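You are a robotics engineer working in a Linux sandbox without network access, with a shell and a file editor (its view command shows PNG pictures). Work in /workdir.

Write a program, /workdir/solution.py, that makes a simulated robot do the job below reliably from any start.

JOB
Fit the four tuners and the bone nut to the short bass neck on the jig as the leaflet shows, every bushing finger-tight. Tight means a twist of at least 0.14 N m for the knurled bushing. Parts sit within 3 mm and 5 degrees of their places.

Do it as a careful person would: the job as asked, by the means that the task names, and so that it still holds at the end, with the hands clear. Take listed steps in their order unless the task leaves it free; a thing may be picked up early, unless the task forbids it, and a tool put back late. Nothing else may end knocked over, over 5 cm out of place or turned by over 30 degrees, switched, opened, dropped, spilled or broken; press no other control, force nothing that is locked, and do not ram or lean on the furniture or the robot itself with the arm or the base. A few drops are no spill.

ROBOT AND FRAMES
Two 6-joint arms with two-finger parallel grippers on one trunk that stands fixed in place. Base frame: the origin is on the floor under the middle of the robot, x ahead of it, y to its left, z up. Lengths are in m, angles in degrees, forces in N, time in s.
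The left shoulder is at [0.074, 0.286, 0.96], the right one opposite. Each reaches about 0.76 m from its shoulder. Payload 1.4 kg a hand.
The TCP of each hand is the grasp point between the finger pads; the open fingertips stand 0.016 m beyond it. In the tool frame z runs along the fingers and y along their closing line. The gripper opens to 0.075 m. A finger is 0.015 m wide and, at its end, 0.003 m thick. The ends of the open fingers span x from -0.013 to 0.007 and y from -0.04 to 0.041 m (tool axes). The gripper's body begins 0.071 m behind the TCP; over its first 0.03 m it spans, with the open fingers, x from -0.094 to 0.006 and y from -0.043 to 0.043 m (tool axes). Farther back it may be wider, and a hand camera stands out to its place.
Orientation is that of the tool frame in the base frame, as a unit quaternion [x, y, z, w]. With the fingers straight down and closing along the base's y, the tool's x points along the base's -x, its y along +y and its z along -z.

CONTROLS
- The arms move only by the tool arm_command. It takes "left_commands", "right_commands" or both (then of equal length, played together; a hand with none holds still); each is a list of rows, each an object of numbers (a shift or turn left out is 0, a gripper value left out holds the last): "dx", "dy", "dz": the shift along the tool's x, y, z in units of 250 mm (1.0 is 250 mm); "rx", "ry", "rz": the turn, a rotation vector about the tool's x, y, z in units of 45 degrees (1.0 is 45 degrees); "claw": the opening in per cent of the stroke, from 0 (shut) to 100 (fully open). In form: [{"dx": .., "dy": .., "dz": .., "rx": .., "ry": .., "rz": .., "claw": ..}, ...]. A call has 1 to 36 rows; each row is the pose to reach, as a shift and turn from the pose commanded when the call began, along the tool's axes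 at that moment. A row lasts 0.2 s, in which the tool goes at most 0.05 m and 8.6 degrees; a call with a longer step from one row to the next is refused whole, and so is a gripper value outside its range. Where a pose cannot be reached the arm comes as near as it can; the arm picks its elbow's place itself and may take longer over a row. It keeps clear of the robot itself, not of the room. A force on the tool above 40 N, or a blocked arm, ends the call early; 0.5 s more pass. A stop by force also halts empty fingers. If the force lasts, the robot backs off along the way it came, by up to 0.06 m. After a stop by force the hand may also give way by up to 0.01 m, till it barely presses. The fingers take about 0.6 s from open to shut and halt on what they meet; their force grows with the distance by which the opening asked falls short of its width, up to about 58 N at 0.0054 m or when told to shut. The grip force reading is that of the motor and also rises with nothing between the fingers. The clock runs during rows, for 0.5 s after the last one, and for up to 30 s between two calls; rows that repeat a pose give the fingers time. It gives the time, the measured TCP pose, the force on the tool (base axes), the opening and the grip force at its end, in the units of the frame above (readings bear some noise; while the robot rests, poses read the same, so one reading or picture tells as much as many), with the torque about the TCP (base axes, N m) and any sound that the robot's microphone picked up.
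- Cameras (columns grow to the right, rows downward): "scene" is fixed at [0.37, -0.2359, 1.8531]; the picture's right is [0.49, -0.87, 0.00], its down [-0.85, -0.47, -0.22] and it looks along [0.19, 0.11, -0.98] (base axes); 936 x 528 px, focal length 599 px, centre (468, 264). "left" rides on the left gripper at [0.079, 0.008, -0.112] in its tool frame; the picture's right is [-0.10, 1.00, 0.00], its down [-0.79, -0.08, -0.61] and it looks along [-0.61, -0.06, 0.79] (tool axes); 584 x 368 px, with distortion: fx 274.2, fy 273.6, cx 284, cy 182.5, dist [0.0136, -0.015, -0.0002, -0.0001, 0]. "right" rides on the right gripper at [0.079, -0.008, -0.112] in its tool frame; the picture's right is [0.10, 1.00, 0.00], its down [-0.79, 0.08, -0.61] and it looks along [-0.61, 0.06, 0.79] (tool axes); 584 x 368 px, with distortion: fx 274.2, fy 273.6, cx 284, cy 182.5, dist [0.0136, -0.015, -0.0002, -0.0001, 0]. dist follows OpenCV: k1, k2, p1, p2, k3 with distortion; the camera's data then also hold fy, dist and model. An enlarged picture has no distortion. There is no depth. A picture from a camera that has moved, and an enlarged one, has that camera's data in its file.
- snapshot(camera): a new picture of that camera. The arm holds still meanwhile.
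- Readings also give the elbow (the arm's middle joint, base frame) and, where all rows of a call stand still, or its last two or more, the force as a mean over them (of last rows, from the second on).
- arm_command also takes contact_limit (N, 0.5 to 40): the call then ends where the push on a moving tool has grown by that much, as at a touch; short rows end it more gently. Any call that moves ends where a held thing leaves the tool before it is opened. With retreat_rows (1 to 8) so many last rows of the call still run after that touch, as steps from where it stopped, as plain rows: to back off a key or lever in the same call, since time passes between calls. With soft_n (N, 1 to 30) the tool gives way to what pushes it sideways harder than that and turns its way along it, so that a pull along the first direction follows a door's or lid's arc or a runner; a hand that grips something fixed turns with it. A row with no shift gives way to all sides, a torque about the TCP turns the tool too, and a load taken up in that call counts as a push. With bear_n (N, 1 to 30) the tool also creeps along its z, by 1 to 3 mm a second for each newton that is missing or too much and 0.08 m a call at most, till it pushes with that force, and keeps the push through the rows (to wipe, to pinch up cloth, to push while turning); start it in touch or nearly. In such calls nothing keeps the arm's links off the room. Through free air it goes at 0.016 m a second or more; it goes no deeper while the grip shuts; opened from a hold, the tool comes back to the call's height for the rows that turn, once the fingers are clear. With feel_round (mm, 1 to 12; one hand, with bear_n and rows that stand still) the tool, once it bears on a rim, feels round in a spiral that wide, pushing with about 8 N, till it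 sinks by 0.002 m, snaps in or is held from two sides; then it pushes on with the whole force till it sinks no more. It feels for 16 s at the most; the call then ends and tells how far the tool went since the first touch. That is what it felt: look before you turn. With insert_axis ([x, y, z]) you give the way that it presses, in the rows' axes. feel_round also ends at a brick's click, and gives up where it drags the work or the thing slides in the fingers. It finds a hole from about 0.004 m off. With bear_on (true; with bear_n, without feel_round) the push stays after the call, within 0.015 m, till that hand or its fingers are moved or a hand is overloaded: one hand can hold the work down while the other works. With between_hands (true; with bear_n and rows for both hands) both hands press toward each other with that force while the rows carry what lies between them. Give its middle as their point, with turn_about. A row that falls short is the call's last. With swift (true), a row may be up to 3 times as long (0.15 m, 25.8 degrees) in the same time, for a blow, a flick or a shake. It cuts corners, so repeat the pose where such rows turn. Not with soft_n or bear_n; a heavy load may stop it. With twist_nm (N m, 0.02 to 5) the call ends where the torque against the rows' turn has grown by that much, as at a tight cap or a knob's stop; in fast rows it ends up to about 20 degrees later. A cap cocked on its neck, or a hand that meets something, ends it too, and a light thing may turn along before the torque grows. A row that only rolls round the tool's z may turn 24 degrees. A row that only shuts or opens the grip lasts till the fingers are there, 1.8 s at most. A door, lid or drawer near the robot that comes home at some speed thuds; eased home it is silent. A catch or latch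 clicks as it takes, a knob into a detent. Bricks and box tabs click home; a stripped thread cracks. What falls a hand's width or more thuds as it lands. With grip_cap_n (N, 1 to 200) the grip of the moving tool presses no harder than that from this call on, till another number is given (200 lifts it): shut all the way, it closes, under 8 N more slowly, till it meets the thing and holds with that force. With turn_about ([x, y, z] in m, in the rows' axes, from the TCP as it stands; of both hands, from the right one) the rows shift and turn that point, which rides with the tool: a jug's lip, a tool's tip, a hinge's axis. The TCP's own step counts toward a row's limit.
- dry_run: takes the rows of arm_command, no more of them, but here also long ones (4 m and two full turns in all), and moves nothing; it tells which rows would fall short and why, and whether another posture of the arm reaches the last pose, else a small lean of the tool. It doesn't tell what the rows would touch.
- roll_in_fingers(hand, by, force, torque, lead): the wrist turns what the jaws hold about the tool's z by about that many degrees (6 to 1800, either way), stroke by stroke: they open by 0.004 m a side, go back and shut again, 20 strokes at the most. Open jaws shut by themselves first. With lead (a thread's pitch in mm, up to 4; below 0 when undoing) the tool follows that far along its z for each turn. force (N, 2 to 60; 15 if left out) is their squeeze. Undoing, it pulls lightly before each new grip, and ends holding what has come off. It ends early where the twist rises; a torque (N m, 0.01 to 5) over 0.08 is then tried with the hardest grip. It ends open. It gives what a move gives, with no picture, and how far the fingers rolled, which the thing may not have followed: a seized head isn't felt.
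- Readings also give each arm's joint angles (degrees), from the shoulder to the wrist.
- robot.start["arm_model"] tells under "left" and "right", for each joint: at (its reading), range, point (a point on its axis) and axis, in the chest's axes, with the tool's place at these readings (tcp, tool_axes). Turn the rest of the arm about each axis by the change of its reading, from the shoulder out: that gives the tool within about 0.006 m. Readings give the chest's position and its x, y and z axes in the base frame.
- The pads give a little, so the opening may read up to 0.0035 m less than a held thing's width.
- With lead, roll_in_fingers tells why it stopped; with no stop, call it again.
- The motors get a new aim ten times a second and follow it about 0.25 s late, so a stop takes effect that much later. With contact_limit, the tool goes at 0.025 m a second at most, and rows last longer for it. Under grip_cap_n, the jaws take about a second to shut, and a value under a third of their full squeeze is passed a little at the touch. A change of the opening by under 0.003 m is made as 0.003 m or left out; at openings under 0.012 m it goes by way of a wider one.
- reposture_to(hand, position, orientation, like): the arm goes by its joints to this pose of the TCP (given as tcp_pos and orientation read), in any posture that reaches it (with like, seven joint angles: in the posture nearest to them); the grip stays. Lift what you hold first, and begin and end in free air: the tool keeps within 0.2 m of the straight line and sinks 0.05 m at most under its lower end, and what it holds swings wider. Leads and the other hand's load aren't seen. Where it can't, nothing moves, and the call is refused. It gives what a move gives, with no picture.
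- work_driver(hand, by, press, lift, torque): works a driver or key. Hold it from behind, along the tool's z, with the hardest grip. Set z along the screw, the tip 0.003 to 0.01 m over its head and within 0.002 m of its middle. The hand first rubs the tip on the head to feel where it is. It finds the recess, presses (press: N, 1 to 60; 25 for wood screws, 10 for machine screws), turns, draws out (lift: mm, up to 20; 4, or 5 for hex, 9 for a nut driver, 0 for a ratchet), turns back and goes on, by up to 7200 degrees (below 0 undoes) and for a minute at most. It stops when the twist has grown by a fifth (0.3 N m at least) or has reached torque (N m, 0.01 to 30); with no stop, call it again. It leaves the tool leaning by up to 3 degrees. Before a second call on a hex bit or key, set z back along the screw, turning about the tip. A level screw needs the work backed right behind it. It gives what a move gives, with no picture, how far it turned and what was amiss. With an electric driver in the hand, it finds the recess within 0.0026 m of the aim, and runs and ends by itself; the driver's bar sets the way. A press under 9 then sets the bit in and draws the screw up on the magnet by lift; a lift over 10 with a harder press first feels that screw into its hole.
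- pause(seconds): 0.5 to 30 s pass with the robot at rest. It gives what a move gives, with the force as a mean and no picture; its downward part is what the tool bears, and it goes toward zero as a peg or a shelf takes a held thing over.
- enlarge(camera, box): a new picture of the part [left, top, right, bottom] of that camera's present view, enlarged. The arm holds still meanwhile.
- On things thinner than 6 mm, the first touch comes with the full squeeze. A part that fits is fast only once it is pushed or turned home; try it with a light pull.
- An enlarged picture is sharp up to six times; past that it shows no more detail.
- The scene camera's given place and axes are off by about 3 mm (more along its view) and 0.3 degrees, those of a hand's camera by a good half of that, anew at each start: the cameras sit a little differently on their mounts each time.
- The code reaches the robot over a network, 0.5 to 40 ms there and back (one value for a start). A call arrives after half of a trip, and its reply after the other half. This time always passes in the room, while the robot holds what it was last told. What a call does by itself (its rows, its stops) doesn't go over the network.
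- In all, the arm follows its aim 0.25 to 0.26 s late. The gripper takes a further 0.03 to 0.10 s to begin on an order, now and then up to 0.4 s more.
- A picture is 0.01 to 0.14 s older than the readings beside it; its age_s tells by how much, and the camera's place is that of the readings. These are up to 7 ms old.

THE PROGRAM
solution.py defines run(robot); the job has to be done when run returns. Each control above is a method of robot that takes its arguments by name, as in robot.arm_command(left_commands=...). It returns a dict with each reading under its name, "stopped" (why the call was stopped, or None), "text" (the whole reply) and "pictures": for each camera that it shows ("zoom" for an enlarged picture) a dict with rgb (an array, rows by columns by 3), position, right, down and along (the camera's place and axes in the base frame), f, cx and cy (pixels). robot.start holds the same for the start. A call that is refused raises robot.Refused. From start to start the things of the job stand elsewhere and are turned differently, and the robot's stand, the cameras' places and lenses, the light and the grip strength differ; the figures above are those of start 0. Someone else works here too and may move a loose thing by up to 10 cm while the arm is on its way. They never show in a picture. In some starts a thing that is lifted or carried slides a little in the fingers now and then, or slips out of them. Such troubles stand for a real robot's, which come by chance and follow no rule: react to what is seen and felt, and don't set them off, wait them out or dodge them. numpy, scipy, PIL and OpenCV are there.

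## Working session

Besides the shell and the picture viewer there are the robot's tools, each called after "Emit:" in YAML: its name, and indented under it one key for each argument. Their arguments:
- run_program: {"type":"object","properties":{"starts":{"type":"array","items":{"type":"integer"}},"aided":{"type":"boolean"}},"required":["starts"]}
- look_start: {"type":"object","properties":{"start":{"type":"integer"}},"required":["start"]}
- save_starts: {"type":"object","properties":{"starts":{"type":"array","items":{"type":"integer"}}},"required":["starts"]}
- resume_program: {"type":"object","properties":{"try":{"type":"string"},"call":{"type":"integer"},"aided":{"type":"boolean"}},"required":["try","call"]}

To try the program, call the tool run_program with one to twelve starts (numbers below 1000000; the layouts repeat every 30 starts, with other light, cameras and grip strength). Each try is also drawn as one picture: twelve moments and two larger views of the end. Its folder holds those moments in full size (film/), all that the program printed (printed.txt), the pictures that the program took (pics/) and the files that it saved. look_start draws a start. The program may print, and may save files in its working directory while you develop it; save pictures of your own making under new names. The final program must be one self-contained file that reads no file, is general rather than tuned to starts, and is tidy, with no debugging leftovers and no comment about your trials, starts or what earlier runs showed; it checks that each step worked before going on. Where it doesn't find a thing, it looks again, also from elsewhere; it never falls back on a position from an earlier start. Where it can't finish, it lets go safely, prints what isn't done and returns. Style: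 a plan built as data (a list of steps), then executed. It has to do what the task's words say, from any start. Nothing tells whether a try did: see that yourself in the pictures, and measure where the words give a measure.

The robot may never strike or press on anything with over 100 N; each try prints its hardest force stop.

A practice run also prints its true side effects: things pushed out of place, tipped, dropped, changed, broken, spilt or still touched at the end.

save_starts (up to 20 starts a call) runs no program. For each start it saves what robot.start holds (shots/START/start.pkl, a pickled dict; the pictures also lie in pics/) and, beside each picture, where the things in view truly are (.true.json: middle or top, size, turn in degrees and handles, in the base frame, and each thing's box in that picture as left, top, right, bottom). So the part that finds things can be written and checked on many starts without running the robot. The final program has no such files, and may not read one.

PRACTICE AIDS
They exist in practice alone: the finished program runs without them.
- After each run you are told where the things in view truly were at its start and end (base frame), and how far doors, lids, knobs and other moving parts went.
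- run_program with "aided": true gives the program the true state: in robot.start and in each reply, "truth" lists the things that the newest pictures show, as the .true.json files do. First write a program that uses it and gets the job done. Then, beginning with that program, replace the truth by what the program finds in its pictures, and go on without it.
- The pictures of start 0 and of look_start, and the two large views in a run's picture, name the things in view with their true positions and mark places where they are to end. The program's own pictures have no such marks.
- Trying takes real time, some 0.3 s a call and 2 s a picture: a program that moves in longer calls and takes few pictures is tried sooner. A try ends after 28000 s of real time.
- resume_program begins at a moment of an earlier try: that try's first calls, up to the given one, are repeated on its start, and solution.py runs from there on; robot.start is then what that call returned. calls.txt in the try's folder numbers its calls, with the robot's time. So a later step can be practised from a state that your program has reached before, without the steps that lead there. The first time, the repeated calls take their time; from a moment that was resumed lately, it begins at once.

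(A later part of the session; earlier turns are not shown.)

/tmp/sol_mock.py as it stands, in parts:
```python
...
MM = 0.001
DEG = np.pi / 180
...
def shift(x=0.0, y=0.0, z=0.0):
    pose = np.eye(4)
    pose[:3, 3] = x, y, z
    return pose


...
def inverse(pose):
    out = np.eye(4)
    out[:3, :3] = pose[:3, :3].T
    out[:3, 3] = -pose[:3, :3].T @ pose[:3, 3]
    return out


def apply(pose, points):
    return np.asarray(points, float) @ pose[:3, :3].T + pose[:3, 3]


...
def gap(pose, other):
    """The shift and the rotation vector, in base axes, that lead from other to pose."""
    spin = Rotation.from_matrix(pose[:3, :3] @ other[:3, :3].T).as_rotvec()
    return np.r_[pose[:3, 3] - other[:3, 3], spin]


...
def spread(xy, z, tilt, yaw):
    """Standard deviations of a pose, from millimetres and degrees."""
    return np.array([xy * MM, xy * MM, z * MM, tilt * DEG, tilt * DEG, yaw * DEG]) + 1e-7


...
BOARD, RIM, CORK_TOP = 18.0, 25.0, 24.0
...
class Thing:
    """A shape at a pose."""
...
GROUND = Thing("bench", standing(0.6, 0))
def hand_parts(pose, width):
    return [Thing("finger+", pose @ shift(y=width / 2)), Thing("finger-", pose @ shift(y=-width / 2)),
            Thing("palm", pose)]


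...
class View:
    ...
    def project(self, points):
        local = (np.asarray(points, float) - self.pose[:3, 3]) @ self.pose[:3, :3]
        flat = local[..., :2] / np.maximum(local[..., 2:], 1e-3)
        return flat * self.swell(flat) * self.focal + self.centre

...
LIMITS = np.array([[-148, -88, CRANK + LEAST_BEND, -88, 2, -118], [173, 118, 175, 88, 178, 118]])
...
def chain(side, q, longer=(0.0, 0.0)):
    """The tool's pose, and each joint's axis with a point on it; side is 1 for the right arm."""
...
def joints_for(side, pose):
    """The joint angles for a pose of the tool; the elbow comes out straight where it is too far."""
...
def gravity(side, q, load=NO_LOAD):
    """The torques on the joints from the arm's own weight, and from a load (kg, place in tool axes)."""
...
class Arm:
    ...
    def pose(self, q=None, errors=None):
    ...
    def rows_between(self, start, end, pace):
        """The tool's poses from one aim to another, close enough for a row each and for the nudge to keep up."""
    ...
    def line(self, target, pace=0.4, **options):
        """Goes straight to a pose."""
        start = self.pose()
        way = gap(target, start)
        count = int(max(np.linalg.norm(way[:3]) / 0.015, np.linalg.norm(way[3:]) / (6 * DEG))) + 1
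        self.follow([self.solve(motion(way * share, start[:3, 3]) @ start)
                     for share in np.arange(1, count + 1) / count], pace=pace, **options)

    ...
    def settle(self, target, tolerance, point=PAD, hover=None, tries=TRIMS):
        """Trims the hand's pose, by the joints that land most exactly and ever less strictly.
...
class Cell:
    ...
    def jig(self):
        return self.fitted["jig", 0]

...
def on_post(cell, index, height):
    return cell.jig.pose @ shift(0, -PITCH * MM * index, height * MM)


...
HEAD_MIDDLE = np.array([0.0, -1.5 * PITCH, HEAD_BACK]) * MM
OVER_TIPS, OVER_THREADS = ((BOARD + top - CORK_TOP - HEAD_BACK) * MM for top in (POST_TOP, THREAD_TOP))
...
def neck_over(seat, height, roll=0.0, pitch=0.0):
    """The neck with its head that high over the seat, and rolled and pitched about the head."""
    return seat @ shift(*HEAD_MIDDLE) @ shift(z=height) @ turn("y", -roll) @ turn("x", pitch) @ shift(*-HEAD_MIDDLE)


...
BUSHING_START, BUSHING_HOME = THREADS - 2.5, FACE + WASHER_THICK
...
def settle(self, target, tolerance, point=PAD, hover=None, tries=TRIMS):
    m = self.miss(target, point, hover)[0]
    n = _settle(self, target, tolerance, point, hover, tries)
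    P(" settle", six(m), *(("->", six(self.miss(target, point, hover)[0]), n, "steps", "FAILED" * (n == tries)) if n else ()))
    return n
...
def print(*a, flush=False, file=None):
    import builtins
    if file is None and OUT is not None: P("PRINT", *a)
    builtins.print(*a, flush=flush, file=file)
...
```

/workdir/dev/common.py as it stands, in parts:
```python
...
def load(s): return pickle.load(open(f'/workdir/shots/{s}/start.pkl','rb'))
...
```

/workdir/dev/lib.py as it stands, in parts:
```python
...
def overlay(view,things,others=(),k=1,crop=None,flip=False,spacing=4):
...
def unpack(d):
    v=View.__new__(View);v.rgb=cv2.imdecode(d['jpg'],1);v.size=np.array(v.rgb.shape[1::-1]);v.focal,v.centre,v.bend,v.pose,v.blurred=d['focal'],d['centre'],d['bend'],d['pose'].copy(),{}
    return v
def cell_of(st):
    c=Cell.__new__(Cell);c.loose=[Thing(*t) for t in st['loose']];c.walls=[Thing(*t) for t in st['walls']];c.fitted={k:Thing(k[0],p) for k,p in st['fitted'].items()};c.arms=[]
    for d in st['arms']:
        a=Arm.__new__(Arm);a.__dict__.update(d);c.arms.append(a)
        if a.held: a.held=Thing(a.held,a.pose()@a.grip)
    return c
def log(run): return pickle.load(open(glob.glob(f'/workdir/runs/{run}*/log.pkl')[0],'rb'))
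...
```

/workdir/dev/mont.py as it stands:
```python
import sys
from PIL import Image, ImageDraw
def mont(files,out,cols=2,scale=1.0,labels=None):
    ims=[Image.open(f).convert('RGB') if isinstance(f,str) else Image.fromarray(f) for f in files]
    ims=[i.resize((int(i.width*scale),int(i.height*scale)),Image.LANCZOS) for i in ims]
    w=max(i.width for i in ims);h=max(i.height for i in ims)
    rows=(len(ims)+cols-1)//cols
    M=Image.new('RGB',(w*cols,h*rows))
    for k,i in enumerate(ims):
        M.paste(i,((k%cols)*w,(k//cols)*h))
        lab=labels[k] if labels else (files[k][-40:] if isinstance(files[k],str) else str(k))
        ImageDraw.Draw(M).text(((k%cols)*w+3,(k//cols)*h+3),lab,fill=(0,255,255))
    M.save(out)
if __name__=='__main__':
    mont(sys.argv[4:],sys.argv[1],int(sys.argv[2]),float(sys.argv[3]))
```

```bash
cd /workdir; grep -n "STEP the neck" -A75 runs/031_start11/log.txt | cut -c1-230 | head -120
```

```text
158:[164 242s] STEP the neck over the posts
159-[164 242s] LEG neck right y -315 cant 24 lean 35 roll 12 width 44.1 cost 7.1 cpu 1.6
160-[167 256s] look r [-9.9 -9.9  1.1 -2.   2.8 -0.5] q 0.86 n 636 cpu 0.7 el 85/82 c 11
161-[169 259s] look r [ 0.2  1.5 -0.6 -0.1  0.2  0.1] q 0.79 n 1000 cpu 0.5 el 92/89 c 12
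162-[171 262s] look r [ 0.8  0.6  0.3  0.2 -0.2 -0.1] q 0.81 n 657 cpu 0.5 el 96/93 c 13
163-[171 262s] LEG neck right y -330 cant 24 lean 35 roll 12 width 44.7 cost 8.5 cpu 1.7
164-[173 268s] look r [ 0.7 -1.8  0.3 -0.2  0.  -0. ] q 0.78 n 907 cpu 0.5 el 71/66 c 14
165-[173 268s]  refit neck [-0.1 -0.2 -0.   0.   0.   0. ] q 0.83 n 252 at [-111.4   41.8   -0. ]
166-[175 271s]  settle [ 2.  -0.9  3.3  0.1 -0.5 -0. ] -> [ 0.  -0.8  0.9  0.2 -0.1  0.2] 1 steps 
167-[177 273s] look r [-0.8  1.5 -0.4 -0.1 -0.1  0. ] q 0.82 n 758 cpu 0.6 el 65/59 c 13
168-[181 278s]  settle [ 2.1 -2.4 -4.  -0.   0.3  0.1] -> [ 0.1  0.7 -0.   0.5  0.6  0.5] 4 steps 
169-[182 280s]  fingers 0.0 -> 46.0  54 N
170-[184 282s] look r [ 0.3 -0.5 -0.6  0.  -0.  -0.1] q 0.77 n 435 cpu 0.4 el 65/60 c 13
171-[185 282s]  refit neck [-3.6  0.8 -1.1  0.1  0.5  0.1] q 0.93 n 957 at [-106.9   44.2   40.6]
172-[185 282s]   head [-104.1   44.    15.4    1.    -1.1    2.6] w 46.0 F [4.4, 2.3, -5.1] lag [ 0.1 -3.3 -0.2 -2.3 -1.  -0.1]
173-[186 285s]   ! stopped in row 7 (right hand): the arm was blocked; the commanded pose is now the measured one []
174-[186 285s]   HALT time_s: 285.4 | left_tcp_pos: [0.1028, 0.4947, 1.0063] | left_orientation: [-0.641, 0.756, 0.089, 0.099] | left_ft_force: [-0.1, 0.4, 0.5] | left_mean force: [0.23, -0.05, 0.17] | left_moment: [0.02, 0.02, 0.
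175-[186 285s] PRINT the neck over the posts: the right arm was stopped: stopped in row 7 (right hand): the arm was blocked; the commanded pose is now the measured one
176-[188 287s] look r [ 0.1 -0.3  0.3  0.   0.  -0. ] q 0.80 n 395 cpu 0.4 el 65/60 c 13
177-[188 287s]  refit neck [-0.1 -0.2 -1.4 -0.2  0.1  0. ] q 0.92 n 212 at [-101.4   45.5   32.3]
178-[192 292s]  settle [ -4.2  -0.6 -17.3  -0.1  -0.    0.1] -> [ -3.   -2.3 -13.   -0.2   0.5  -0.7] 4 steps FAILED
179-[193 294s]  press [ -1.6  -0.9 -21.2  -0.4   0.7   0. ] of 28.0 F [-4.8, -3.4, -2.7] part [598.2 357.1   4.6]
180-[195 296s]  fingers 62.0 -> 61.9  0 N
181-[207 305s] SURVEY [('washer', 4), ('bushing', 4), ('neck', 1), ('rest', 1), ('nut', 1)]
182-[207 305s] LEG neck right y -330 cant 24 lean 35 roll 14 width 44.7 cost 8.6 cpu 1.4
183-[209 319s] look r [-1.   0.8 -0.2  0.   0.1  0.1] q 0.77 n 887 cpu 0.4 el 66/60 c 14
184-[209 319s]  refit neck [ 0.5 -0.3 -0.   0.   0.  -0. ] q 0.80 n 247 at [-105.3   46.4   -0. ]
185-[211 322s]  settle [ 2.5 -1.5  1.9  0.2 -0.  -0.3] -> [-0.1 -1.2 -0.  -0.1  0.3  0. ] 1 steps 
186-[213 323s] look r [ 0.7  0.   0.2 -0.   0.   0. ] q 0.79 n 670 cpu 0.5 el 58/51 c 13
187-[214 325s]  settle [ 2.1  1.1 -0.8  0.2 -0.1 -0.1] -> [ 0.  -0.1 -0.9 -0.2  0.4  0.1] 1 steps 
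188-[215 327s]  fingers 0.0 -> 46.0  54 N
189-[217 329s] look r [ 0.1 -0.3 -0.2  0.  -0.1  0. ] q 0.77 n 391 cpu 0.3 el 59/53 c 14
190-[218 329s]  refit neck [-3.   0.6 -1.3  0.1 -0.2 -0. ] q 0.93 n 964 at [-104.5   47.4   35.4]
191-[218 329s]   head [-100.8   47.2   10.7    0.7   -1.3    3.4] w 46.0 F [2.6, 2.7, -5.2] lag [-0.1 -3.4 -0.5 -2.3 -1.   0. ]
192-[220 331s] look r [ 0.3 -0.2  0.4  0.  -0.  -0.1] q 0.75 n 321 cpu 0.3 el 52/45 c 13
193-[221 331s]  refit neck [ 0.5  0.3  0.2 -0.   0.5 -0.1] q 0.87 n 979 at [-104.4   47.5   80.3]
194-[221 331s]   head [-100.6   47.4   56.2    0.1    0.2    3.3] w 46.0 F [-0.2, -0.1, -4.2] lag [-0.1 -2.3 -2.7 -1.6 -1.1 -0.2]
195-[223 335s] look r [0.4 0.  0.1 0.  0.  0. ] q 0.48 n 101 cpu 0.4 el 49/41 c 13
196-[224 335s]  refit neck [ 1.2 -0.5 -0.6 -0.1 -0.1 -0.2] q 0.89 n 950 at [ 7.1  0.1 95.5]
197-[224 335s]   head [  5.1  -0.   69.6   1.4 -15.2  -0.1] w 46.0 F [-4.7, -1.7, -3.7] lag [-0.2 -0.2 -2.  -5.5 -0.2 -0.8]
198-[226 338s]  settle [ -1.7   1.4 -21.6   0.4  -0.9   0.2] -> [ 0.5  0.7  3.3  0.  -0.4 -0.2] 2 steps 
199-[227 338s] look r [-0.4 -0.1 -0.  -0.   0.   0. ] q 0.54 n 136 cpu 0.4 el 50/42 c 13
200-[228 338s]  refit neck [-1.1  0.4 -0.6 -0.1 -0.6  0.2] q 0.90 n 944 at [ 0.3  0.1 69.7]
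201-[228 338s]   head [ -1.   -0.   44.2   1.1 -14.6   0.4] w 46.0 F [2.4, 1.4, -3.3] lag [-0.1 -2.4 -1.2 -4.3 -1.7 -0.3]
202-[229 340s]   ! stopped in row 3 (right hand): the arm was blocked; the commanded pose is now the measured one []
203-[229 340s]   HALT time_s: 340.0 | left_tcp_pos: [0.1026, 0.4947, 1.0062] | left_orientation: [-0.642, 0.755, 0.089, 0.099] | left_ft_force: [-0.5, 0.6, -0.2] | left_mean force: [0.25, -0.13, -0.14] | left_moment: [0.03, 0.01, 
204-[229 340s] PRINT the neck over the posts: the right arm was stopped: stopped in row 3 (right hand): the arm was blocked; the commanded pose is now the measured one
205-[231 343s] look r [-1.   1.2  0.7  0.1  0.   0.2] q 0.82 n 406 cpu 0.4 el 59/53 c 12
206-[231 343s]  refit neck [ 0.1 -0.4 -0.4 -0.1 -0.2  0. ] q 0.87 n 212 at [-105.5   49.4   23.7]
207-[235 348s]  settle [ 4.7 -0.6 -8.7 -0.1  0.6 -0.7] -> [-2.6 -0.5 -7.9 -0.2  1.   0. ] 4 steps FAILED
208-[236 350s]  press [  0.4  -0.4 -15.5   0.    0.2   0. ] of 22.9 F [-4.0, -1.8, -2.3] part [605.4 360.2   7.5]
209-[238 352s]  fingers 62.0 -> 61.9  0 N
210-[250 361s] SURVEY [('washer', 4), ('bushing', 4), ('neck', 1), ('rest', 1), ('nut', 1)]
211-[250 361s] LEG neck right y -330 cant 24 lean 35 roll 12 width 44.7 cost 8.8 cpu 1.2
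212-[252 374s] look r [-0.6  0.5 -0.9 -0.1 -0.   0. ] q 0.75 n 798 cpu 0.4 el 61/56 c 12
213-[252 374s]  refit neck [ 0.4 -0.1  0.   0.   0.  -0. ] q 0.69 n 251 at [-92.7  50.1   0. ]
214-[254 377s]  settle [ 4.5  0.3  6.7  0.4 -0.9 -0.2] -> [ 0.  -0.4  1.7  0.2  0.3  0.1] 1 steps 
215-[256 379s] look r [ 1.3 -0.4  0.2 -0.  -0.  -0.1] q 0.79 n 579 cpu 0.4 el 53/47 c 12
216-[257 380s]  settle [ 4.3 -0.  -0.3  0.3 -0.7  0.2] -> [ 0.5 -0.3 -0.7  0.5  0.5  0.3] 1 steps 
217-[258 382s]  fingers 0.0 -> 46.0  54 N
218-[260 384s] look r [ 0.1 -0.5 -0.6 -0.   0.  -0. ] q 0.77 n 334 cpu 0.3 el 54/48 c 12
219-[261 384s]  refit neck [-3.3  0.5 -0.8  0.2 -0.3  0.1] q 0.93 n 965 at [-92.1  50.8  33.3]
220-[261 384s]   head [-89.4  50.6   8.6   0.6  -1.2   2.5] w 46.0 F [3.6, 2.1, -5.5] lag [-0.1 -3.4 -0.6 -2.  -0.9 -0. ]
221-[263 387s] look r [ 0.2 -0.5  1.4  0.1 -0.  -0.1] q 0.67 n 249 cpu 0.4 el 45/39 c 11
222-[264 387s]  refit neck [-0.2  0.7  0.6 -0.1  0.1  0.1] q 0.85 n 981 at [-93.1  50.2  84.7]
223-[264 387s]   head [-90.3  50.1  60.7  -0.1   0.2   2.4] w 46.0 F [-5.7, -2.7, -3.2] lag [ 0.   0.  -2.1 -2.5 -1.  -0.1]
224-[266 390s] look r [-0.2 -0.2 -0.3 -0.  -0.   0. ] q 0.53 n 105 cpu 0.3 el 43/36 c 11
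225-[267 390s]  refit neck [ 0.7 -0.2 -1.5  0.   0.2 -0.1] q 0.89 n 952 at [ 2.6 -0.4 88.4]
226-[267 390s]   head [  1.2  -0.6  62.5   1.5 -12.2   0.1] w 46.0 F [-6.5, -2.4, -3.3] lag [-0.2  0.1 -2.8 -4.9 -0.7 -0.7]
227-[270 395s]  settle [  1.7   1.8 -14.5   0.2  -1.4  -0. ] -> [-0.1 -0.1  2.3 -0.7 -0.3  0. ] 3 steps 
228-[271 395s] look r [-0.1 -0.   0.1 -0.   0.   0. ] q 0.50 n 123 cpu 0.4 el 46/38 c 11
229-[272 395s]  refit neck [ 0.4  0.1  1.3  0.2  0.  -0.1] q 0.87 n 947 at [ 2.9  0.9 73.4]
230-[272 395s]   head [  1.3   0.6  46.8   2.1 -12.1  -0.1] w 46.0 F [-3.3, 0.0, -4.6] lag [-0.1 -1.9 -1.7 -5.6 -0.9  0.4]
231-[272 395s]  settle [-0.1 -0.2  1.2 -0.9 -0.5  0.1]
232-[273 397s]  press [ -2.3  -1.2 -17.6  -0.3   1.2  -0.1] of 21.8 F [-1.6, -0.4, -2.5] part [704.5 311.1  53.8]
233-[274 397s] look r [-0.1 -0.   0.2 -0.   0.  -0. ] q 0.58 n 141 cpu 0.3 el 46/38 c 11
```

```bash
cd /workdir; grep -h "PRINT\|mock\|Error\|FAILED\|LEFT\|:" /tmp/m1.txt /tmp/m2.txt | uniq | cut -c1-120; grep -n "STEP bushing 2" -A25 runs/031_start4/log.txt | cut -c1-200; for s in 4 5 11; do grep -c "FAILED" runs/031_start$s/log.txt; done
```

```text
tuner 4 in its pocket: no arm can take the tuner where it has to go
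[64 132s] LEFT ['tuner 4 in its pocket', 'the neck over the posts', 'washer 1 on its post', 'washer 2 on its post', 'was
mock 0 sim 132 s, cpu 58 s
[261 527s] LEFT []
mock 6 sim 528 s, cpu 66 s
[224 441s] LEFT []
mock 8 sim 442 s, cpu 40 s
[271 561s] LEFT []
mock 9 sim 561 s, cpu 66 s
[229 479s] LEFT []
mock 11 sim 480 s, cpu 42 s
[228 456s] LEFT []
mock 12 sim 456 s, cpu 37 s
[215 427s] LEFT []
mock 15 sim 427 s, cpu 41 s
[226 446s] LEFT []
mock 17 sim 447 s, cpu 43 s
[243 516s] LEFT []
mock 18 sim 516 s, cpu 45 s
tuner 4 in its pocket: no arm can take the tuner where it has to go
[73 164s] LEFT ['tuner 4 in its pocket', 'the neck over the posts', 'washer 1 on its post', 'washer 2 on its post', 'was
mock 0 sim 165 s, cpu 63 s
[268 538s] LEFT []
mock 6 sim 538 s, cpu 66 s
[230 449s] LEFT []
mock 8 sim 449 s, cpu 41 s
the neck over the posts: no arm can take the neck to the jig
[83 169s] LEFT ['the neck over the posts', 'washer 1 on its post', 'washer 2 on its post', 'washer 3 on its post', 'wash
mock 9 sim 170 s, cpu 39 s
the neck over the posts: no arm can take the neck to the jig
[83 166s] LEFT ['the neck over the posts', 'washer 1 on its post', 'washer 2 on its post', 'washer 3 on its post', 'wash
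mock 11 sim 166 s, cpu 33 s
[232 465s] LEFT []
mock 12 sim 465 s, cpu 39 s
[219 434s] LEFT []
mock 15 sim 434 s, cpu 40 s
[244 483s] LEFT []
mock 17 sim 484 s, cpu 44 s
the neck over the posts: no arm can take the neck to the jig
[61 128s] LEFT ['the neck over the posts', 'washer 1 on its post', 'washer 2 on its post', 'washer 3 on its post', 'wash
mock 18 sim 128 s, cpu 21 s
[219 418s] LEFT []
mock 1 sim 418 s, cpu 48 s
[260 518s] LEFT []
mock 2 sim 518 s, cpu 53 s
267:[287 426s] STEP bushing 2 on its post
268-[287 426s] LEG bushing right 591,-185 y12 l16 -> 405,-110 y12 l16 w 20.3 tilt 0 stage cost 4.4 cpu 2.9
269-[290 442s] look r [ 2.8  5.8  3.2  0.9 -2.9 -0.2] q 0.68 n 35 cpu 0.7 el 86/88 c -10
270-[292 445s] look r [-0.9  0.1  3.7 -0.6 -0.6  1.1] q 0.71 n 545 cpu 0.7 el 91/93 c -8
271-[294 449s] look r [ 3.   0.9 -0.8  0.   0.5  0. ] q 0.80 n 745 cpu 0.6 el 94/95 c -5
272-[294 449s] LEG bushing right 590,-185 y0 l20 -> 404,-110 y-0 l20 w 20.3 tilt 0 stage cost 4.4 cpu 3.0
273-[296 455s] look r [-0.6 -4.7 -4.6 -0.3 -0.4  0.2] q 0.66 n 510 cpu 0.5 el 55/60 c -10
274-[296 455s]  refit bushing [0. 0. 0. 0. 0. 0.] q 0.03 n 70 at [ -77.6 -599.2   -0. ]
275-[296 455s] PRINT bushing 2 on its post: the bushing is not where it was
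276-[298 458s]  fingers 51.9 -> 52.1  0 N
277-[309 465s] SURVEY [('bushing', 3), ('rest', 1), ('nut', 1)]
278-[309 465s] LEG bushing left 573,-127 y-42 l44 -> 666,373 y-42 l44 w 20.3 tilt 0.0 last cost 1.3 cpu 1.3
279-[311 478s] look l [-1.2 -1.4 -0.3  0.1 -0.1 -0.3] q 0.69 n 557 cpu 0.3 el 53/41 c 25
280-[311 478s]  refit bushing [-0.2  0.6 -0.  -0.  -0.   0. ] q 0.65 n 72 at [ -93.  -543.8   -0. ]
281-[312 480s]  settle [ 2.8  0.8  5.3 -0.7 -0.5  0.2] -> [ 0.8  0.2  1.9 -0.9 -0.  -0.3] 1 steps 
282-[314 482s] look l [ 0.1  0.6  0.5  0.  -0.   0. ] q 0.61 n 369 cpu 0.2 el 53/40 c 25
283-[314 482s]  refit bushing [-0.5 -0.3 -0.   0.   0.  -0. ] q 0.55 n 67 at [ -93.6 -544.1   -0. ]
284-[319 488s]  settle [-0.1  1.2 -6.3 -0.7  0.3 -0.2] -> [ 0.6 -0.9  0.1 -0.8 -0.1 -0.5] 5 steps 
285-[320 491s]  fingers 13.3 -> 20.1  16 N
286-[323 496s] look l [ 2.1  3.2  0.4 -0.1 -0.1  0.2] q 0.71 n 640 cpu 0.4 el 54/40 c 24
287-[323 496s]  refit bushing [ 0.1  0.   1.4 -0.   0.1 -0. ] q 0.81 n 65 at [  0.4 -41.1  92.8]
288-[325 499s]  settle [  3.8  -2.8 -16.8   0.6  -1.7  -0.8] -> [ 0.8 -0.6  3.4  1.  -0.2  0.8] 2 steps 
289-[326 499s] look l [-0.8 -0.  -1.5  0.   0.1  0.1] q 0.66 n 647 cpu 0.3 el 54/40 c 24
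290-[326 499s]  refit bushing [ 0.1  0.1  0.1 -0.2 -0.1 -0. ] q 0.80 n 65 at [ -0.7 -44.2  71.2]
291-[328 502s]  settle [ 1.3 -0.7  4.8  1.1 -0.1  0.7] -> [-0.1  0.1  2.   1.1  0.9  1.7] 2 steps 
292-[329 502s] look l [-0.3 -0.5 -0.4  0.   0.  -0. ] q 0.67 n 652 cpu 0.4 el 55/41 c 24
3
2
6
```

```bash
cd /workdir; sed -n '184,188p;227,230p' runs/031_start11/calls.txt | cut -c1-700; ls runs/031_start11; cd dev; cat > t64.py <<'EOF'
from lib import *
np.set_printoptions(precision=1,formatter={'float':lambda x:'%5.1f'%x})
rows=[]
for f in sorted(glob.glob('/workdir/runs/0[23]*/sends.pkl')):
    for s in pickle.load(open(f,'rb')):
        if len(s['aims'])==0: continue
        r=s.get('r1',s['q1']);r0=s.get('r0',s['q0']);a=np.clip(s['aims'][-1],*LIMITS)
        g=gap(chain(s['side'],a)[0],chain(s['side'],r)[0]);m=np.linalg.norm(chain(s['side'],r0)[0][:3,3]-chain(s['side'],r)[0][:3,3])
        rows.append((np.linalg.norm(g[:3])/MM,np.linalg.norm(g[3:])/DEG,m/MM,f.split('/')[3],s['n'],s['held'],s['by'][0],a-r,len(s['aims'])))
for r in sorted(rows,key=lambda r:-r[0])[:25]: print('%.1f mm %.1f deg moved %.1f'%r[:3],*r[3:])
print()
for r in sorted([r for r in rows if r[2]<5],key=lambda r:-r[0])[:15]: print('%.1f mm %.1f deg moved %.1f'%r[:3],*r[3:])
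EOF
python t64.py
```

```text
184 282.1 s snapshot
185 282.6 s enlarge
186 285.4 s arm_command
187 286.6 s arm_command
188 286.7 s snapshot
227 337.6 s snapshot
228 338.0 s enlarge
229 340.0 s arm_command
230 342.6 s arm_command
calls.txt
film
film.png
log.pkl
log.txt
pics
printed.txt
sends.pkl
solution.py
63.0 mm 9.1 deg moved 12.4 026_start6 216 neck step [  0.1  -3.1  -1.6  -3.9  -0.1  -1.0] 1
62.1 mm 9.2 deg moved 52.0 026_start6 297 washer step [  0.1   2.9   2.6   3.7   0.5   0.4] 1
59.1 mm 9.1 deg moved 3.2 031_start11 270 neck step [ -0.1  -1.9  -1.7  -5.6  -0.9   0.4] 1
57.7 mm 7.6 deg moved 57.5 026_start8 187 neck follow [  0.3  -3.3  -2.5  -1.8   0.1  -0.4] 4
57.0 mm 7.6 deg moved 8.2 024_start2 333 neck step [ -0.1  -4.2  -0.2  -3.0  -1.1  -0.6] 1
57.0 mm 7.0 deg moved 28.3 026_start11 334 neck follow [  0.1  -4.1  -0.1  -2.8  -0.9  -0.0] 2
56.7 mm 7.9 deg moved 58.6 024_start9 629 neck follow [  0.2  -3.9  -1.0  -2.8   0.0  -0.3] 4
56.5 mm 6.7 deg moved 17.0 024_start9 599 tuner press [  0.1   3.0   2.2   1.4  -0.3  -0.0] 6
55.5 mm 8.1 deg moved 10.4 031_start11 226 neck step [ -0.1  -2.4  -1.2  -4.3  -1.7  -0.3] 1
54.5 mm 6.7 deg moved 28.8 026_start11 300 neck follow [ -0.0  -4.0  -0.0  -2.6  -0.8   0.1] 2
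54.1 mm 6.7 deg moved 10.3 024_start2 342 neck step [ -0.0  -3.8  -1.0  -1.8  -0.6  -0.4] 1
53.2 mm 7.5 deg moved 61.7 026_start6 257 neck follow [ -0.0  -3.3  -1.8  -2.1  -1.7  -0.3] 5
52.7 mm 7.3 deg moved 59.9 026_start6 206 neck follow [  0.1  -3.0  -2.3  -1.8  -1.4  -0.2] 4
52.2 mm 6.7 deg moved 47.7 031_start11 219 neck follow [ -0.1  -2.3  -2.7  -1.6  -1.1  -0.2] 4
51.9 mm 7.8 deg moved 7.6 024_start9 637 neck step [ -0.1  -2.0  -1.4  -4.3  -0.7   0.1] 1
50.8 mm 6.8 deg moved 57.2 024_start2 326 neck follow [  0.1  -3.1  -2.3  -1.3   0.2  -0.5] 4
50.8 mm 6.3 deg moved 34.9 031_start11 216 neck follow [ -0.1  -3.4  -0.5  -2.3  -1.0   0.0] 2
50.5 mm 7.2 deg moved 55.3 024_start0 224 neck follow [  0.1  -3.0  -2.0  -1.8  -0.7  -0.6] 4
50.4 mm 6.8 deg moved 52.5 024_start0 258 neck follow [ -0.3  -3.1  -2.0  -1.5  -1.6   0.0] 4
50.2 mm 6.7 deg moved 5.4 026_start6 224 neck step [  0.1  -3.5  -0.9  -2.3  -0.1   0.2] 1
50.1 mm 6.0 deg moved 33.1 031_start11 259 neck follow [ -0.1  -3.4  -0.6  -2.0  -0.9  -0.0] 2
50.0 mm 7.2 deg moved 15.8 031_start11 269 neck step [ -0.1  -2.0  -1.2  -4.1  -0.9   0.4] 1
49.7 mm 6.9 deg moved 57.4 031_start4 130 neck follow [  0.0  -3.5  -1.5  -1.6  -0.7  -0.6] 4
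49.6 mm 6.9 deg moved 58.6 024_start0 358 neck follow [ -0.2  -2.9  -2.3  -1.3  -1.3  -0.4] 4
49.5 mm 6.6 deg moved 52.6 024_start0 293 neck follow [ -0.3  -2.9  -2.4  -1.1  -1.9   0.1] 4

59.1 mm 9.1 deg moved 3.2 031_start11 270 neck step [ -0.1  -1.9  -1.7  -5.6  -0.9   0.4] 1
48.3 mm 6.0 deg moved 0.2 026_start6 225 neck step [  0.1  -3.7  -1.0  -1.1  -1.0  -0.4] 1
46.2 mm 6.3 deg moved 4.7 024_start9 638 neck step [ -0.0  -2.2  -1.4  -2.5  -0.8  -0.4] 1
44.4 mm 6.6 deg moved 1.0 026_start5 177 neck step [ -0.1  -1.9  -1.9  -2.7  -0.8  -0.1] 1
43.3 mm 6.4 deg moved 4.2 026_start8 196 neck step [ -0.1  -2.2  -0.6  -3.6  -0.6   0.1] 1
42.6 mm 6.4 deg moved 0.4 031_start5 166 neck step [ -0.1  -1.9  -1.5  -3.0  -0.4   0.1] 1
41.5 mm 6.2 deg moved 3.3 024_start2 336 neck step [ -0.0  -2.3  -0.8  -3.2   0.5   0.1] 1
41.0 mm 6.3 deg moved 2.4 024_start2 346 neck step [ -0.1  -2.0  -1.1  -3.0   0.5  -0.5] 1
40.9 mm 6.4 deg moved 1.8 029_start11 84 None follow [  0.0   2.2   2.4   1.8   0.0  -0.0] 1
40.8 mm 6.2 deg moved 2.0 031_start5 165 neck step [ -0.1  -1.8  -1.3  -3.0  -1.2   0.3] 1
40.5 mm 5.6 deg moved 4.2 021_start1 125 None go [ -0.0   1.0   4.8  -0.2  -0.0   0.0] 6
40.0 mm 6.1 deg moved 3.6 026_start8 202 neck step [ -0.1  -2.3  -0.0  -3.6  -0.6  -0.4] 1
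39.9 mm 5.5 deg moved 4.1 021_start1 110 None go [ -0.0  -0.3   6.5  -0.8  -0.8   0.0] 1
39.9 mm 5.0 deg moved 3.5 024_start9 62 tuner step [  0.1  -2.8  -0.2  -1.9   0.1   0.7] 1
39.7 mm 5.5 deg moved 1.0 024_start2 335 neck step [ -0.1  -2.1  -1.4  -1.8   0.7  -0.6] 1
```

```bash
cd /workdir/dev; cat > t65.py <<'EOF'
from lib import *
np.set_printoptions(precision=1,formatter={'float':lambda x:'%5.1f'%x})
L=log('031_start11');S=pickle.load(open('/workdir/runs/031_start11/sends.pkl','rb'))
for n in (185,228):
    e=[e for e in L if e['n']==n][-1];c=cell_of(e.get('after',e['state']));a=c.arms[1]
    end=[s for s in S if s['n']==n+2][0]['r0'] if n==185 else [s for s in S if s['n']>n+1][0]['r0']
    print('start',a.reading,'aim',a.aim-a.reading,'end',end,'bias',a.bias,'g',gravity(1,a.q,a.load))
    def send(aims,width=None,hold=2,pace=1,**k):
        last=a.aim
        for aim in aims:
            for T in a.rows_between(last,aim,pace): print('   row',joints_for(1,T)-end,'%.1f mm %.1f deg'%tuple(np.linalg.norm(gap(T,chain(1,end)[0]).reshape(2,3),axis=1)/[MM,DEG]))
            last=aim
        raise Halt
    a.send=send
    seat=c.jig.pose@shift(z=CORK_TOP*MM)
    try:
        if n==185: a.line(shift(z=CORK_TOP*MM+OVER_TIPS+0.02)@a.taken_from@inverse(a.grip))
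        else: a.settle(neck_over(seat,OVER_TIPS,14,1.0)@inverse(a.grip),1.1*spread(.9,5,1.5,.5),apply(a.grip,HEAD_MIDDLE),.01,5)
    except Halt: pass
EOF
python t65.py
```

```text
start [ 29.1  58.7  65.3  12.8  68.2 -64.1] aim [  0.1  -3.3  -0.2  -2.3  -1.0  -0.1] end [ 29.0  55.0  60.8  23.7  68.3 -64.1] bias [ -0.1   0.0   0.0  -0.1   0.0  -0.1] g (array([  0.0,  12.3,   5.4,   1.0,   0.1,   0.0]), array([  0.0,   2.7,   1.7,   0.7,   0.2,   0.0]))
   row [  0.1  -0.6   2.9 -12.3  -1.1  -0.2] 34.6 mm 10.1 deg
   row [  0.0  -1.5   1.6 -11.5  -1.0  -0.4] 50.0 mm 11.6 deg
   row [  0.1  -2.5   0.5  -9.0  -0.9  -0.4] 58.1 mm 11.2 deg
   row [  0.1  -3.4  -0.9  -6.3  -0.9  -0.4] 67.4 mm 10.8 deg
   row [  0.1  -4.2  -2.4  -3.6  -0.8  -0.5] 77.2 mm 10.4 deg
start [ 22.2  66.8  50.2  10.8  68.0 -71.3] aim [ -0.1  -2.4  -1.2  -4.3  -1.7  -0.3] end [ 22.2  67.0  50.5  11.7  68.1 -70.8] bias [ -0.1   0.1   0.0   0.2  -0.0  -0.0] g (array([  0.0,  13.1,   5.7,   1.1,   0.1,   0.0]), array([  0.0,   2.9,   1.9,   0.8,   0.1,   0.1]))
   row [ -0.1  -2.6  -1.8  -7.6  -1.0   0.3] 76.0 mm 11.9 deg
```

```bash
cd /workdir; grep -n "does not sit" -B12 runs/026_start0/log.txt | cut -c1-200 | head -50; for f in runs/031_start*/log.txt runs/026_start{10,8,7}/log.txt; do echo $f; grep -B1 "STEP" $f | grep "refit" | awk '{for(i=1;i<=NF;i++) if($i=="q") printf "%s %s/%s z%s | ",$4,$(i+1),$(i+3),$NF; } END{print ""}'; done; cat dev/show.py
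```

```text
317-[379 602s]  settle [  6.9  -3.7 -18.1  -0.1  -1.2  -0.1] -> [ 0.3 -0.3  1.3  0.7  0.6  0.5] 2 steps 
318-[380 602s] look l [-0.1 -0.2  0.4  0.   0.   0. ] q 0.66 n 373 cpu 0.2
319-[380 602s]  refit bushing [-0.1 -0.   0.  -0.1  0.1  0. ] q 0.66 n 66 at [ 0.8 -0.1 75. ]
320-[380 602s]  settle [ 0.5 -0.2  1.   0.8  0.4  0.5]
321-[381 604s]  press [ -1.9   0.6 -13.4   0.2   0.9   0. ] of 11.0 F [-4.1, 1.1, 1.0] part [713.5 164.1  61.5]
322-[382 604s] look l [-0.1 -0.1  0.2  0.   0.1  0. ] q 0.66 n 374 cpu 0.2
323-[382 604s]  refit bushing [-0.  -0.   0.1 -0.1  0.  -0. ] q 0.68 n 66 at [-1.5  0.4 61.8]
324-[383 606s]  settle [ 2.8 -0.7 -1.8  0.6 -0.7  0.5] -> [ 0.4 -0.2 -1.5  0.8 -0.1  0.5] 1 steps 
325-[384 608s]  press [-1.2  1.8 -7.6  0.1  0.4  0.1] of 8.0 F [-3.7, 0.7, 0.9] part [714.3 165.3  53.9]
326-[386 610s]  fingers 34.0 -> 33.8  0 N
327-[388 612s] look l [-0.6 -0.5 -0.6  0.   0.1 -0. ] q 0.65 n 377 cpu 0.5
328-[388 612s]  refit bushing [ 0.   0.   0.3  0.  -0.  -0. ] q 0.30 n 52 at [ 0.   0.  53.8]
329:[388 612s] PRINT bushing 1 on its post: the bushing does not sit in its place
--
356-[431 686s]  settle [  4.7  -6.1 -18.8  -0.2  -1.2  -0.7] -> [-0.5 -0.2  2.5  1.3  0.8  1.6] 3 steps 
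357-[432 686s] look l [-0.9 -0.8 -0.7  0.1  0.1 -0.1] q 0.66 n 524 cpu 0.5
358-[432 686s]  refit bushing [-0.   0.1  0.1 -0.1  0.  -0. ] q 0.77 n 66 at [ 0.6 -0.6 72.8]
359-[432 686s]  settle [0.3 0.5 3.2 1.3 0.8 1.6]
360-[433 689s]  press [ -2.5   0.9 -10.9   0.2   0.9   0. ] of 8.8 F [-4.1, 0.5, 2.1] part [712.8 163.9  61.9]
361-[434 689s] look l [ 0.3 -0.6  0.9 -0.   0.   0. ] q 0.65 n 509 cpu 0.7
362-[434 689s]  refit bushing [ 0.  -0.   0.3 -0.1 -0.1  0. ] q 0.69 n 66 at [-1.8 -0.3 63.1]
363-[435 691s]  settle [ 3.4 -0.  -3.1  1.2 -0.4  1.6] -> [ 0.1  0.  -2.9  1.   0.5  1.9] 1 steps 
364-[436 693s]  press [ 0.2  0.6 -0.7 -0.   0.   0. ] of 9.4 F [-7.4, 0.3, 3.9] part [716.5 163.8  62.2]
365-[438 695s]  fingers 34.0 -> 33.8  0 N
366-[440 697s] look l [-0.5 -0.6 -0.6  0.   0.  -0. ] q 0.64 n 558 cpu 0.5
367-[440 697s]  refit bushing [0. 0. 0. 0. 0. 0.] q 0.29 n 67 at [-0.   0.  53.5]
368:[440 697s] PRINT bushing 1 on its post: the bushing does not sit in its place
runs/031_start11/log.txt
tuner 0.82/120 z17.8] | tuner 0.84/120 z17.8] | tuner 0.84/125 z17.9] | tuner 0.80/120 z17.9] | washer 0.90/23 z46.6] | washer 0.92/24 z46.2] | washer 0.95/23 z46.] | washer 0.81/25 z45.9] | bushing 0.66/63 z54.2] | bushing 0.54/59 z53.7] | bushing 0.62/46 z53.8] | bushing 0.61/41 z53.6] | 
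runs/031_start4/log.txt
tuner 0.68/116 z18.4] | tuner 0.72/117 z18.3] | tuner 0.74/118 z18.2] | tuner 0.78/114 z18.1] | washer 0.88/23 z47.5] | washer 0.79/27 z47.1] | washer 0.77/24 z47.1] | washer 0.94/24 z46.2] | bushing 0.53/65 z54.6] | bushing 0.65/59 z54.3] | bushing 0.53/62 z54.6] | bushing 0.57/62 z54.4] | 
runs/031_start5/log.txt
tuner 0.73/115 z17.8] | tuner 0.74/128 z17.7] | tuner 0.74/116 z17.8] | tuner 0.78/111 z] | washer 0.87/26 z45.7] | washer 0.46/26 z47.5] | washer 0.88/26 z46.3] | washer 0.86/26 z45.3] | bushing 0.47/60 z53.9] | bushing 0.47/65 z54.] | bushing 0.55/59 z53.9] | bushing 0.59/64 z53.6] | 
runs/026_start10/log.txt
tuner 0.82/118 z18.2] | tuner 0.82/119 z18.1] | tuner 0.84/117 z17.9] | tuner 0.82/113 z18.2] | washer 0.94/26 z46.3] | washer 0.71/27 z46.1] | washer 0.83/25 z46.] | washer 0.89/31 z45.6] | bushing 0.54/67 z53.8] | bushing 0.63/74 z54.2] | bushing 0.61/60 z53.8] | bushing 0.72/53 z53.5] | 
runs/026_start8/log.txt
tuner 0.82/119 z] | tuner 0.82/136 z17.9] | tuner 0.78/120 z] | tuner 0.85/124 z18.1] | washer 0.57/28 z48.3] | washer 0.80/30 z46.2] | washer 0.76/23 z46.6] | 
runs/026_start7/log.txt
tuner 0.82/110 z18.1] | tuner 0.89/116 z18.3] | tuner 0.93/116 z] | tuner 0.92/113 z18.1] | washer 0.91/28 z46.5] | washer 0.95/27 z45.7] | washer 0.90/30 z46.7] | washer 0.93/28 z45.7] | bushing 0.68/68 z54.] | bushing 0.70/54 z53.6] | bushing 0.65/52 z53.2] | 
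"""show.py RUN cols k crop|- bare calls..."""
from lib import *
L=log(sys.argv[1]);cols=int(sys.argv[2]);k=int(sys.argv[3]);crop=None if sys.argv[4]=='-' else list(map(int,sys.argv[4].split(',')));want=list(map(int,sys.argv[6:]))
E=[e for e in L if e['view'] and e['n'] in want]
mont([shown(e,k,crop if e['arm'] else None,int(sys.argv[5])) if e['arm'] else cv2.resize(shown(e,1,None,int(sys.argv[5])),(584,330)) for e in E],'/tmp/a.png',cols,labels=[str(e['n']) for e in E])
```

```bash
cd /workdir/dev; cat > t66.py <<'EOF'
from lib import *
ims=[]
for r,n in (('026_start0',388),('026_start0',440),('031_start5',None),('031_start11',None)):
    L=[e for e in log(r) if e['tag']=='look']
    if n is None:
        S=[e['n'] for e in log(r) if e['tag']=='step' and e['step'].startswith('bushing 2')];n=S[0]
    e=[e for e in L if e['n']==n][-1];c=cell_of(e.get('after',e['state']));a=[a for a in c.arms if a.name==e['arm']][0];v=unpack(e['view']);v.pose=a.pose()@a.mount
    b=Thing('bushing',on_post(c,0,BUSHING_START));p=v.project(b.place).astype(int);crop=[p[0]-45,p[1]-40,p[0]+45,p[1]+30]
    ims.append(overlay(v,[],[GROUND],5,crop,True));ims.append(overlay(v,[b],c.things+hand_parts(a.pose(),a.width)+[GROUND],5,crop,True,1.5))
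mont(ims,'/tmp/a.png',4)
EOF
python t66.py
```

```text
(no output)
```

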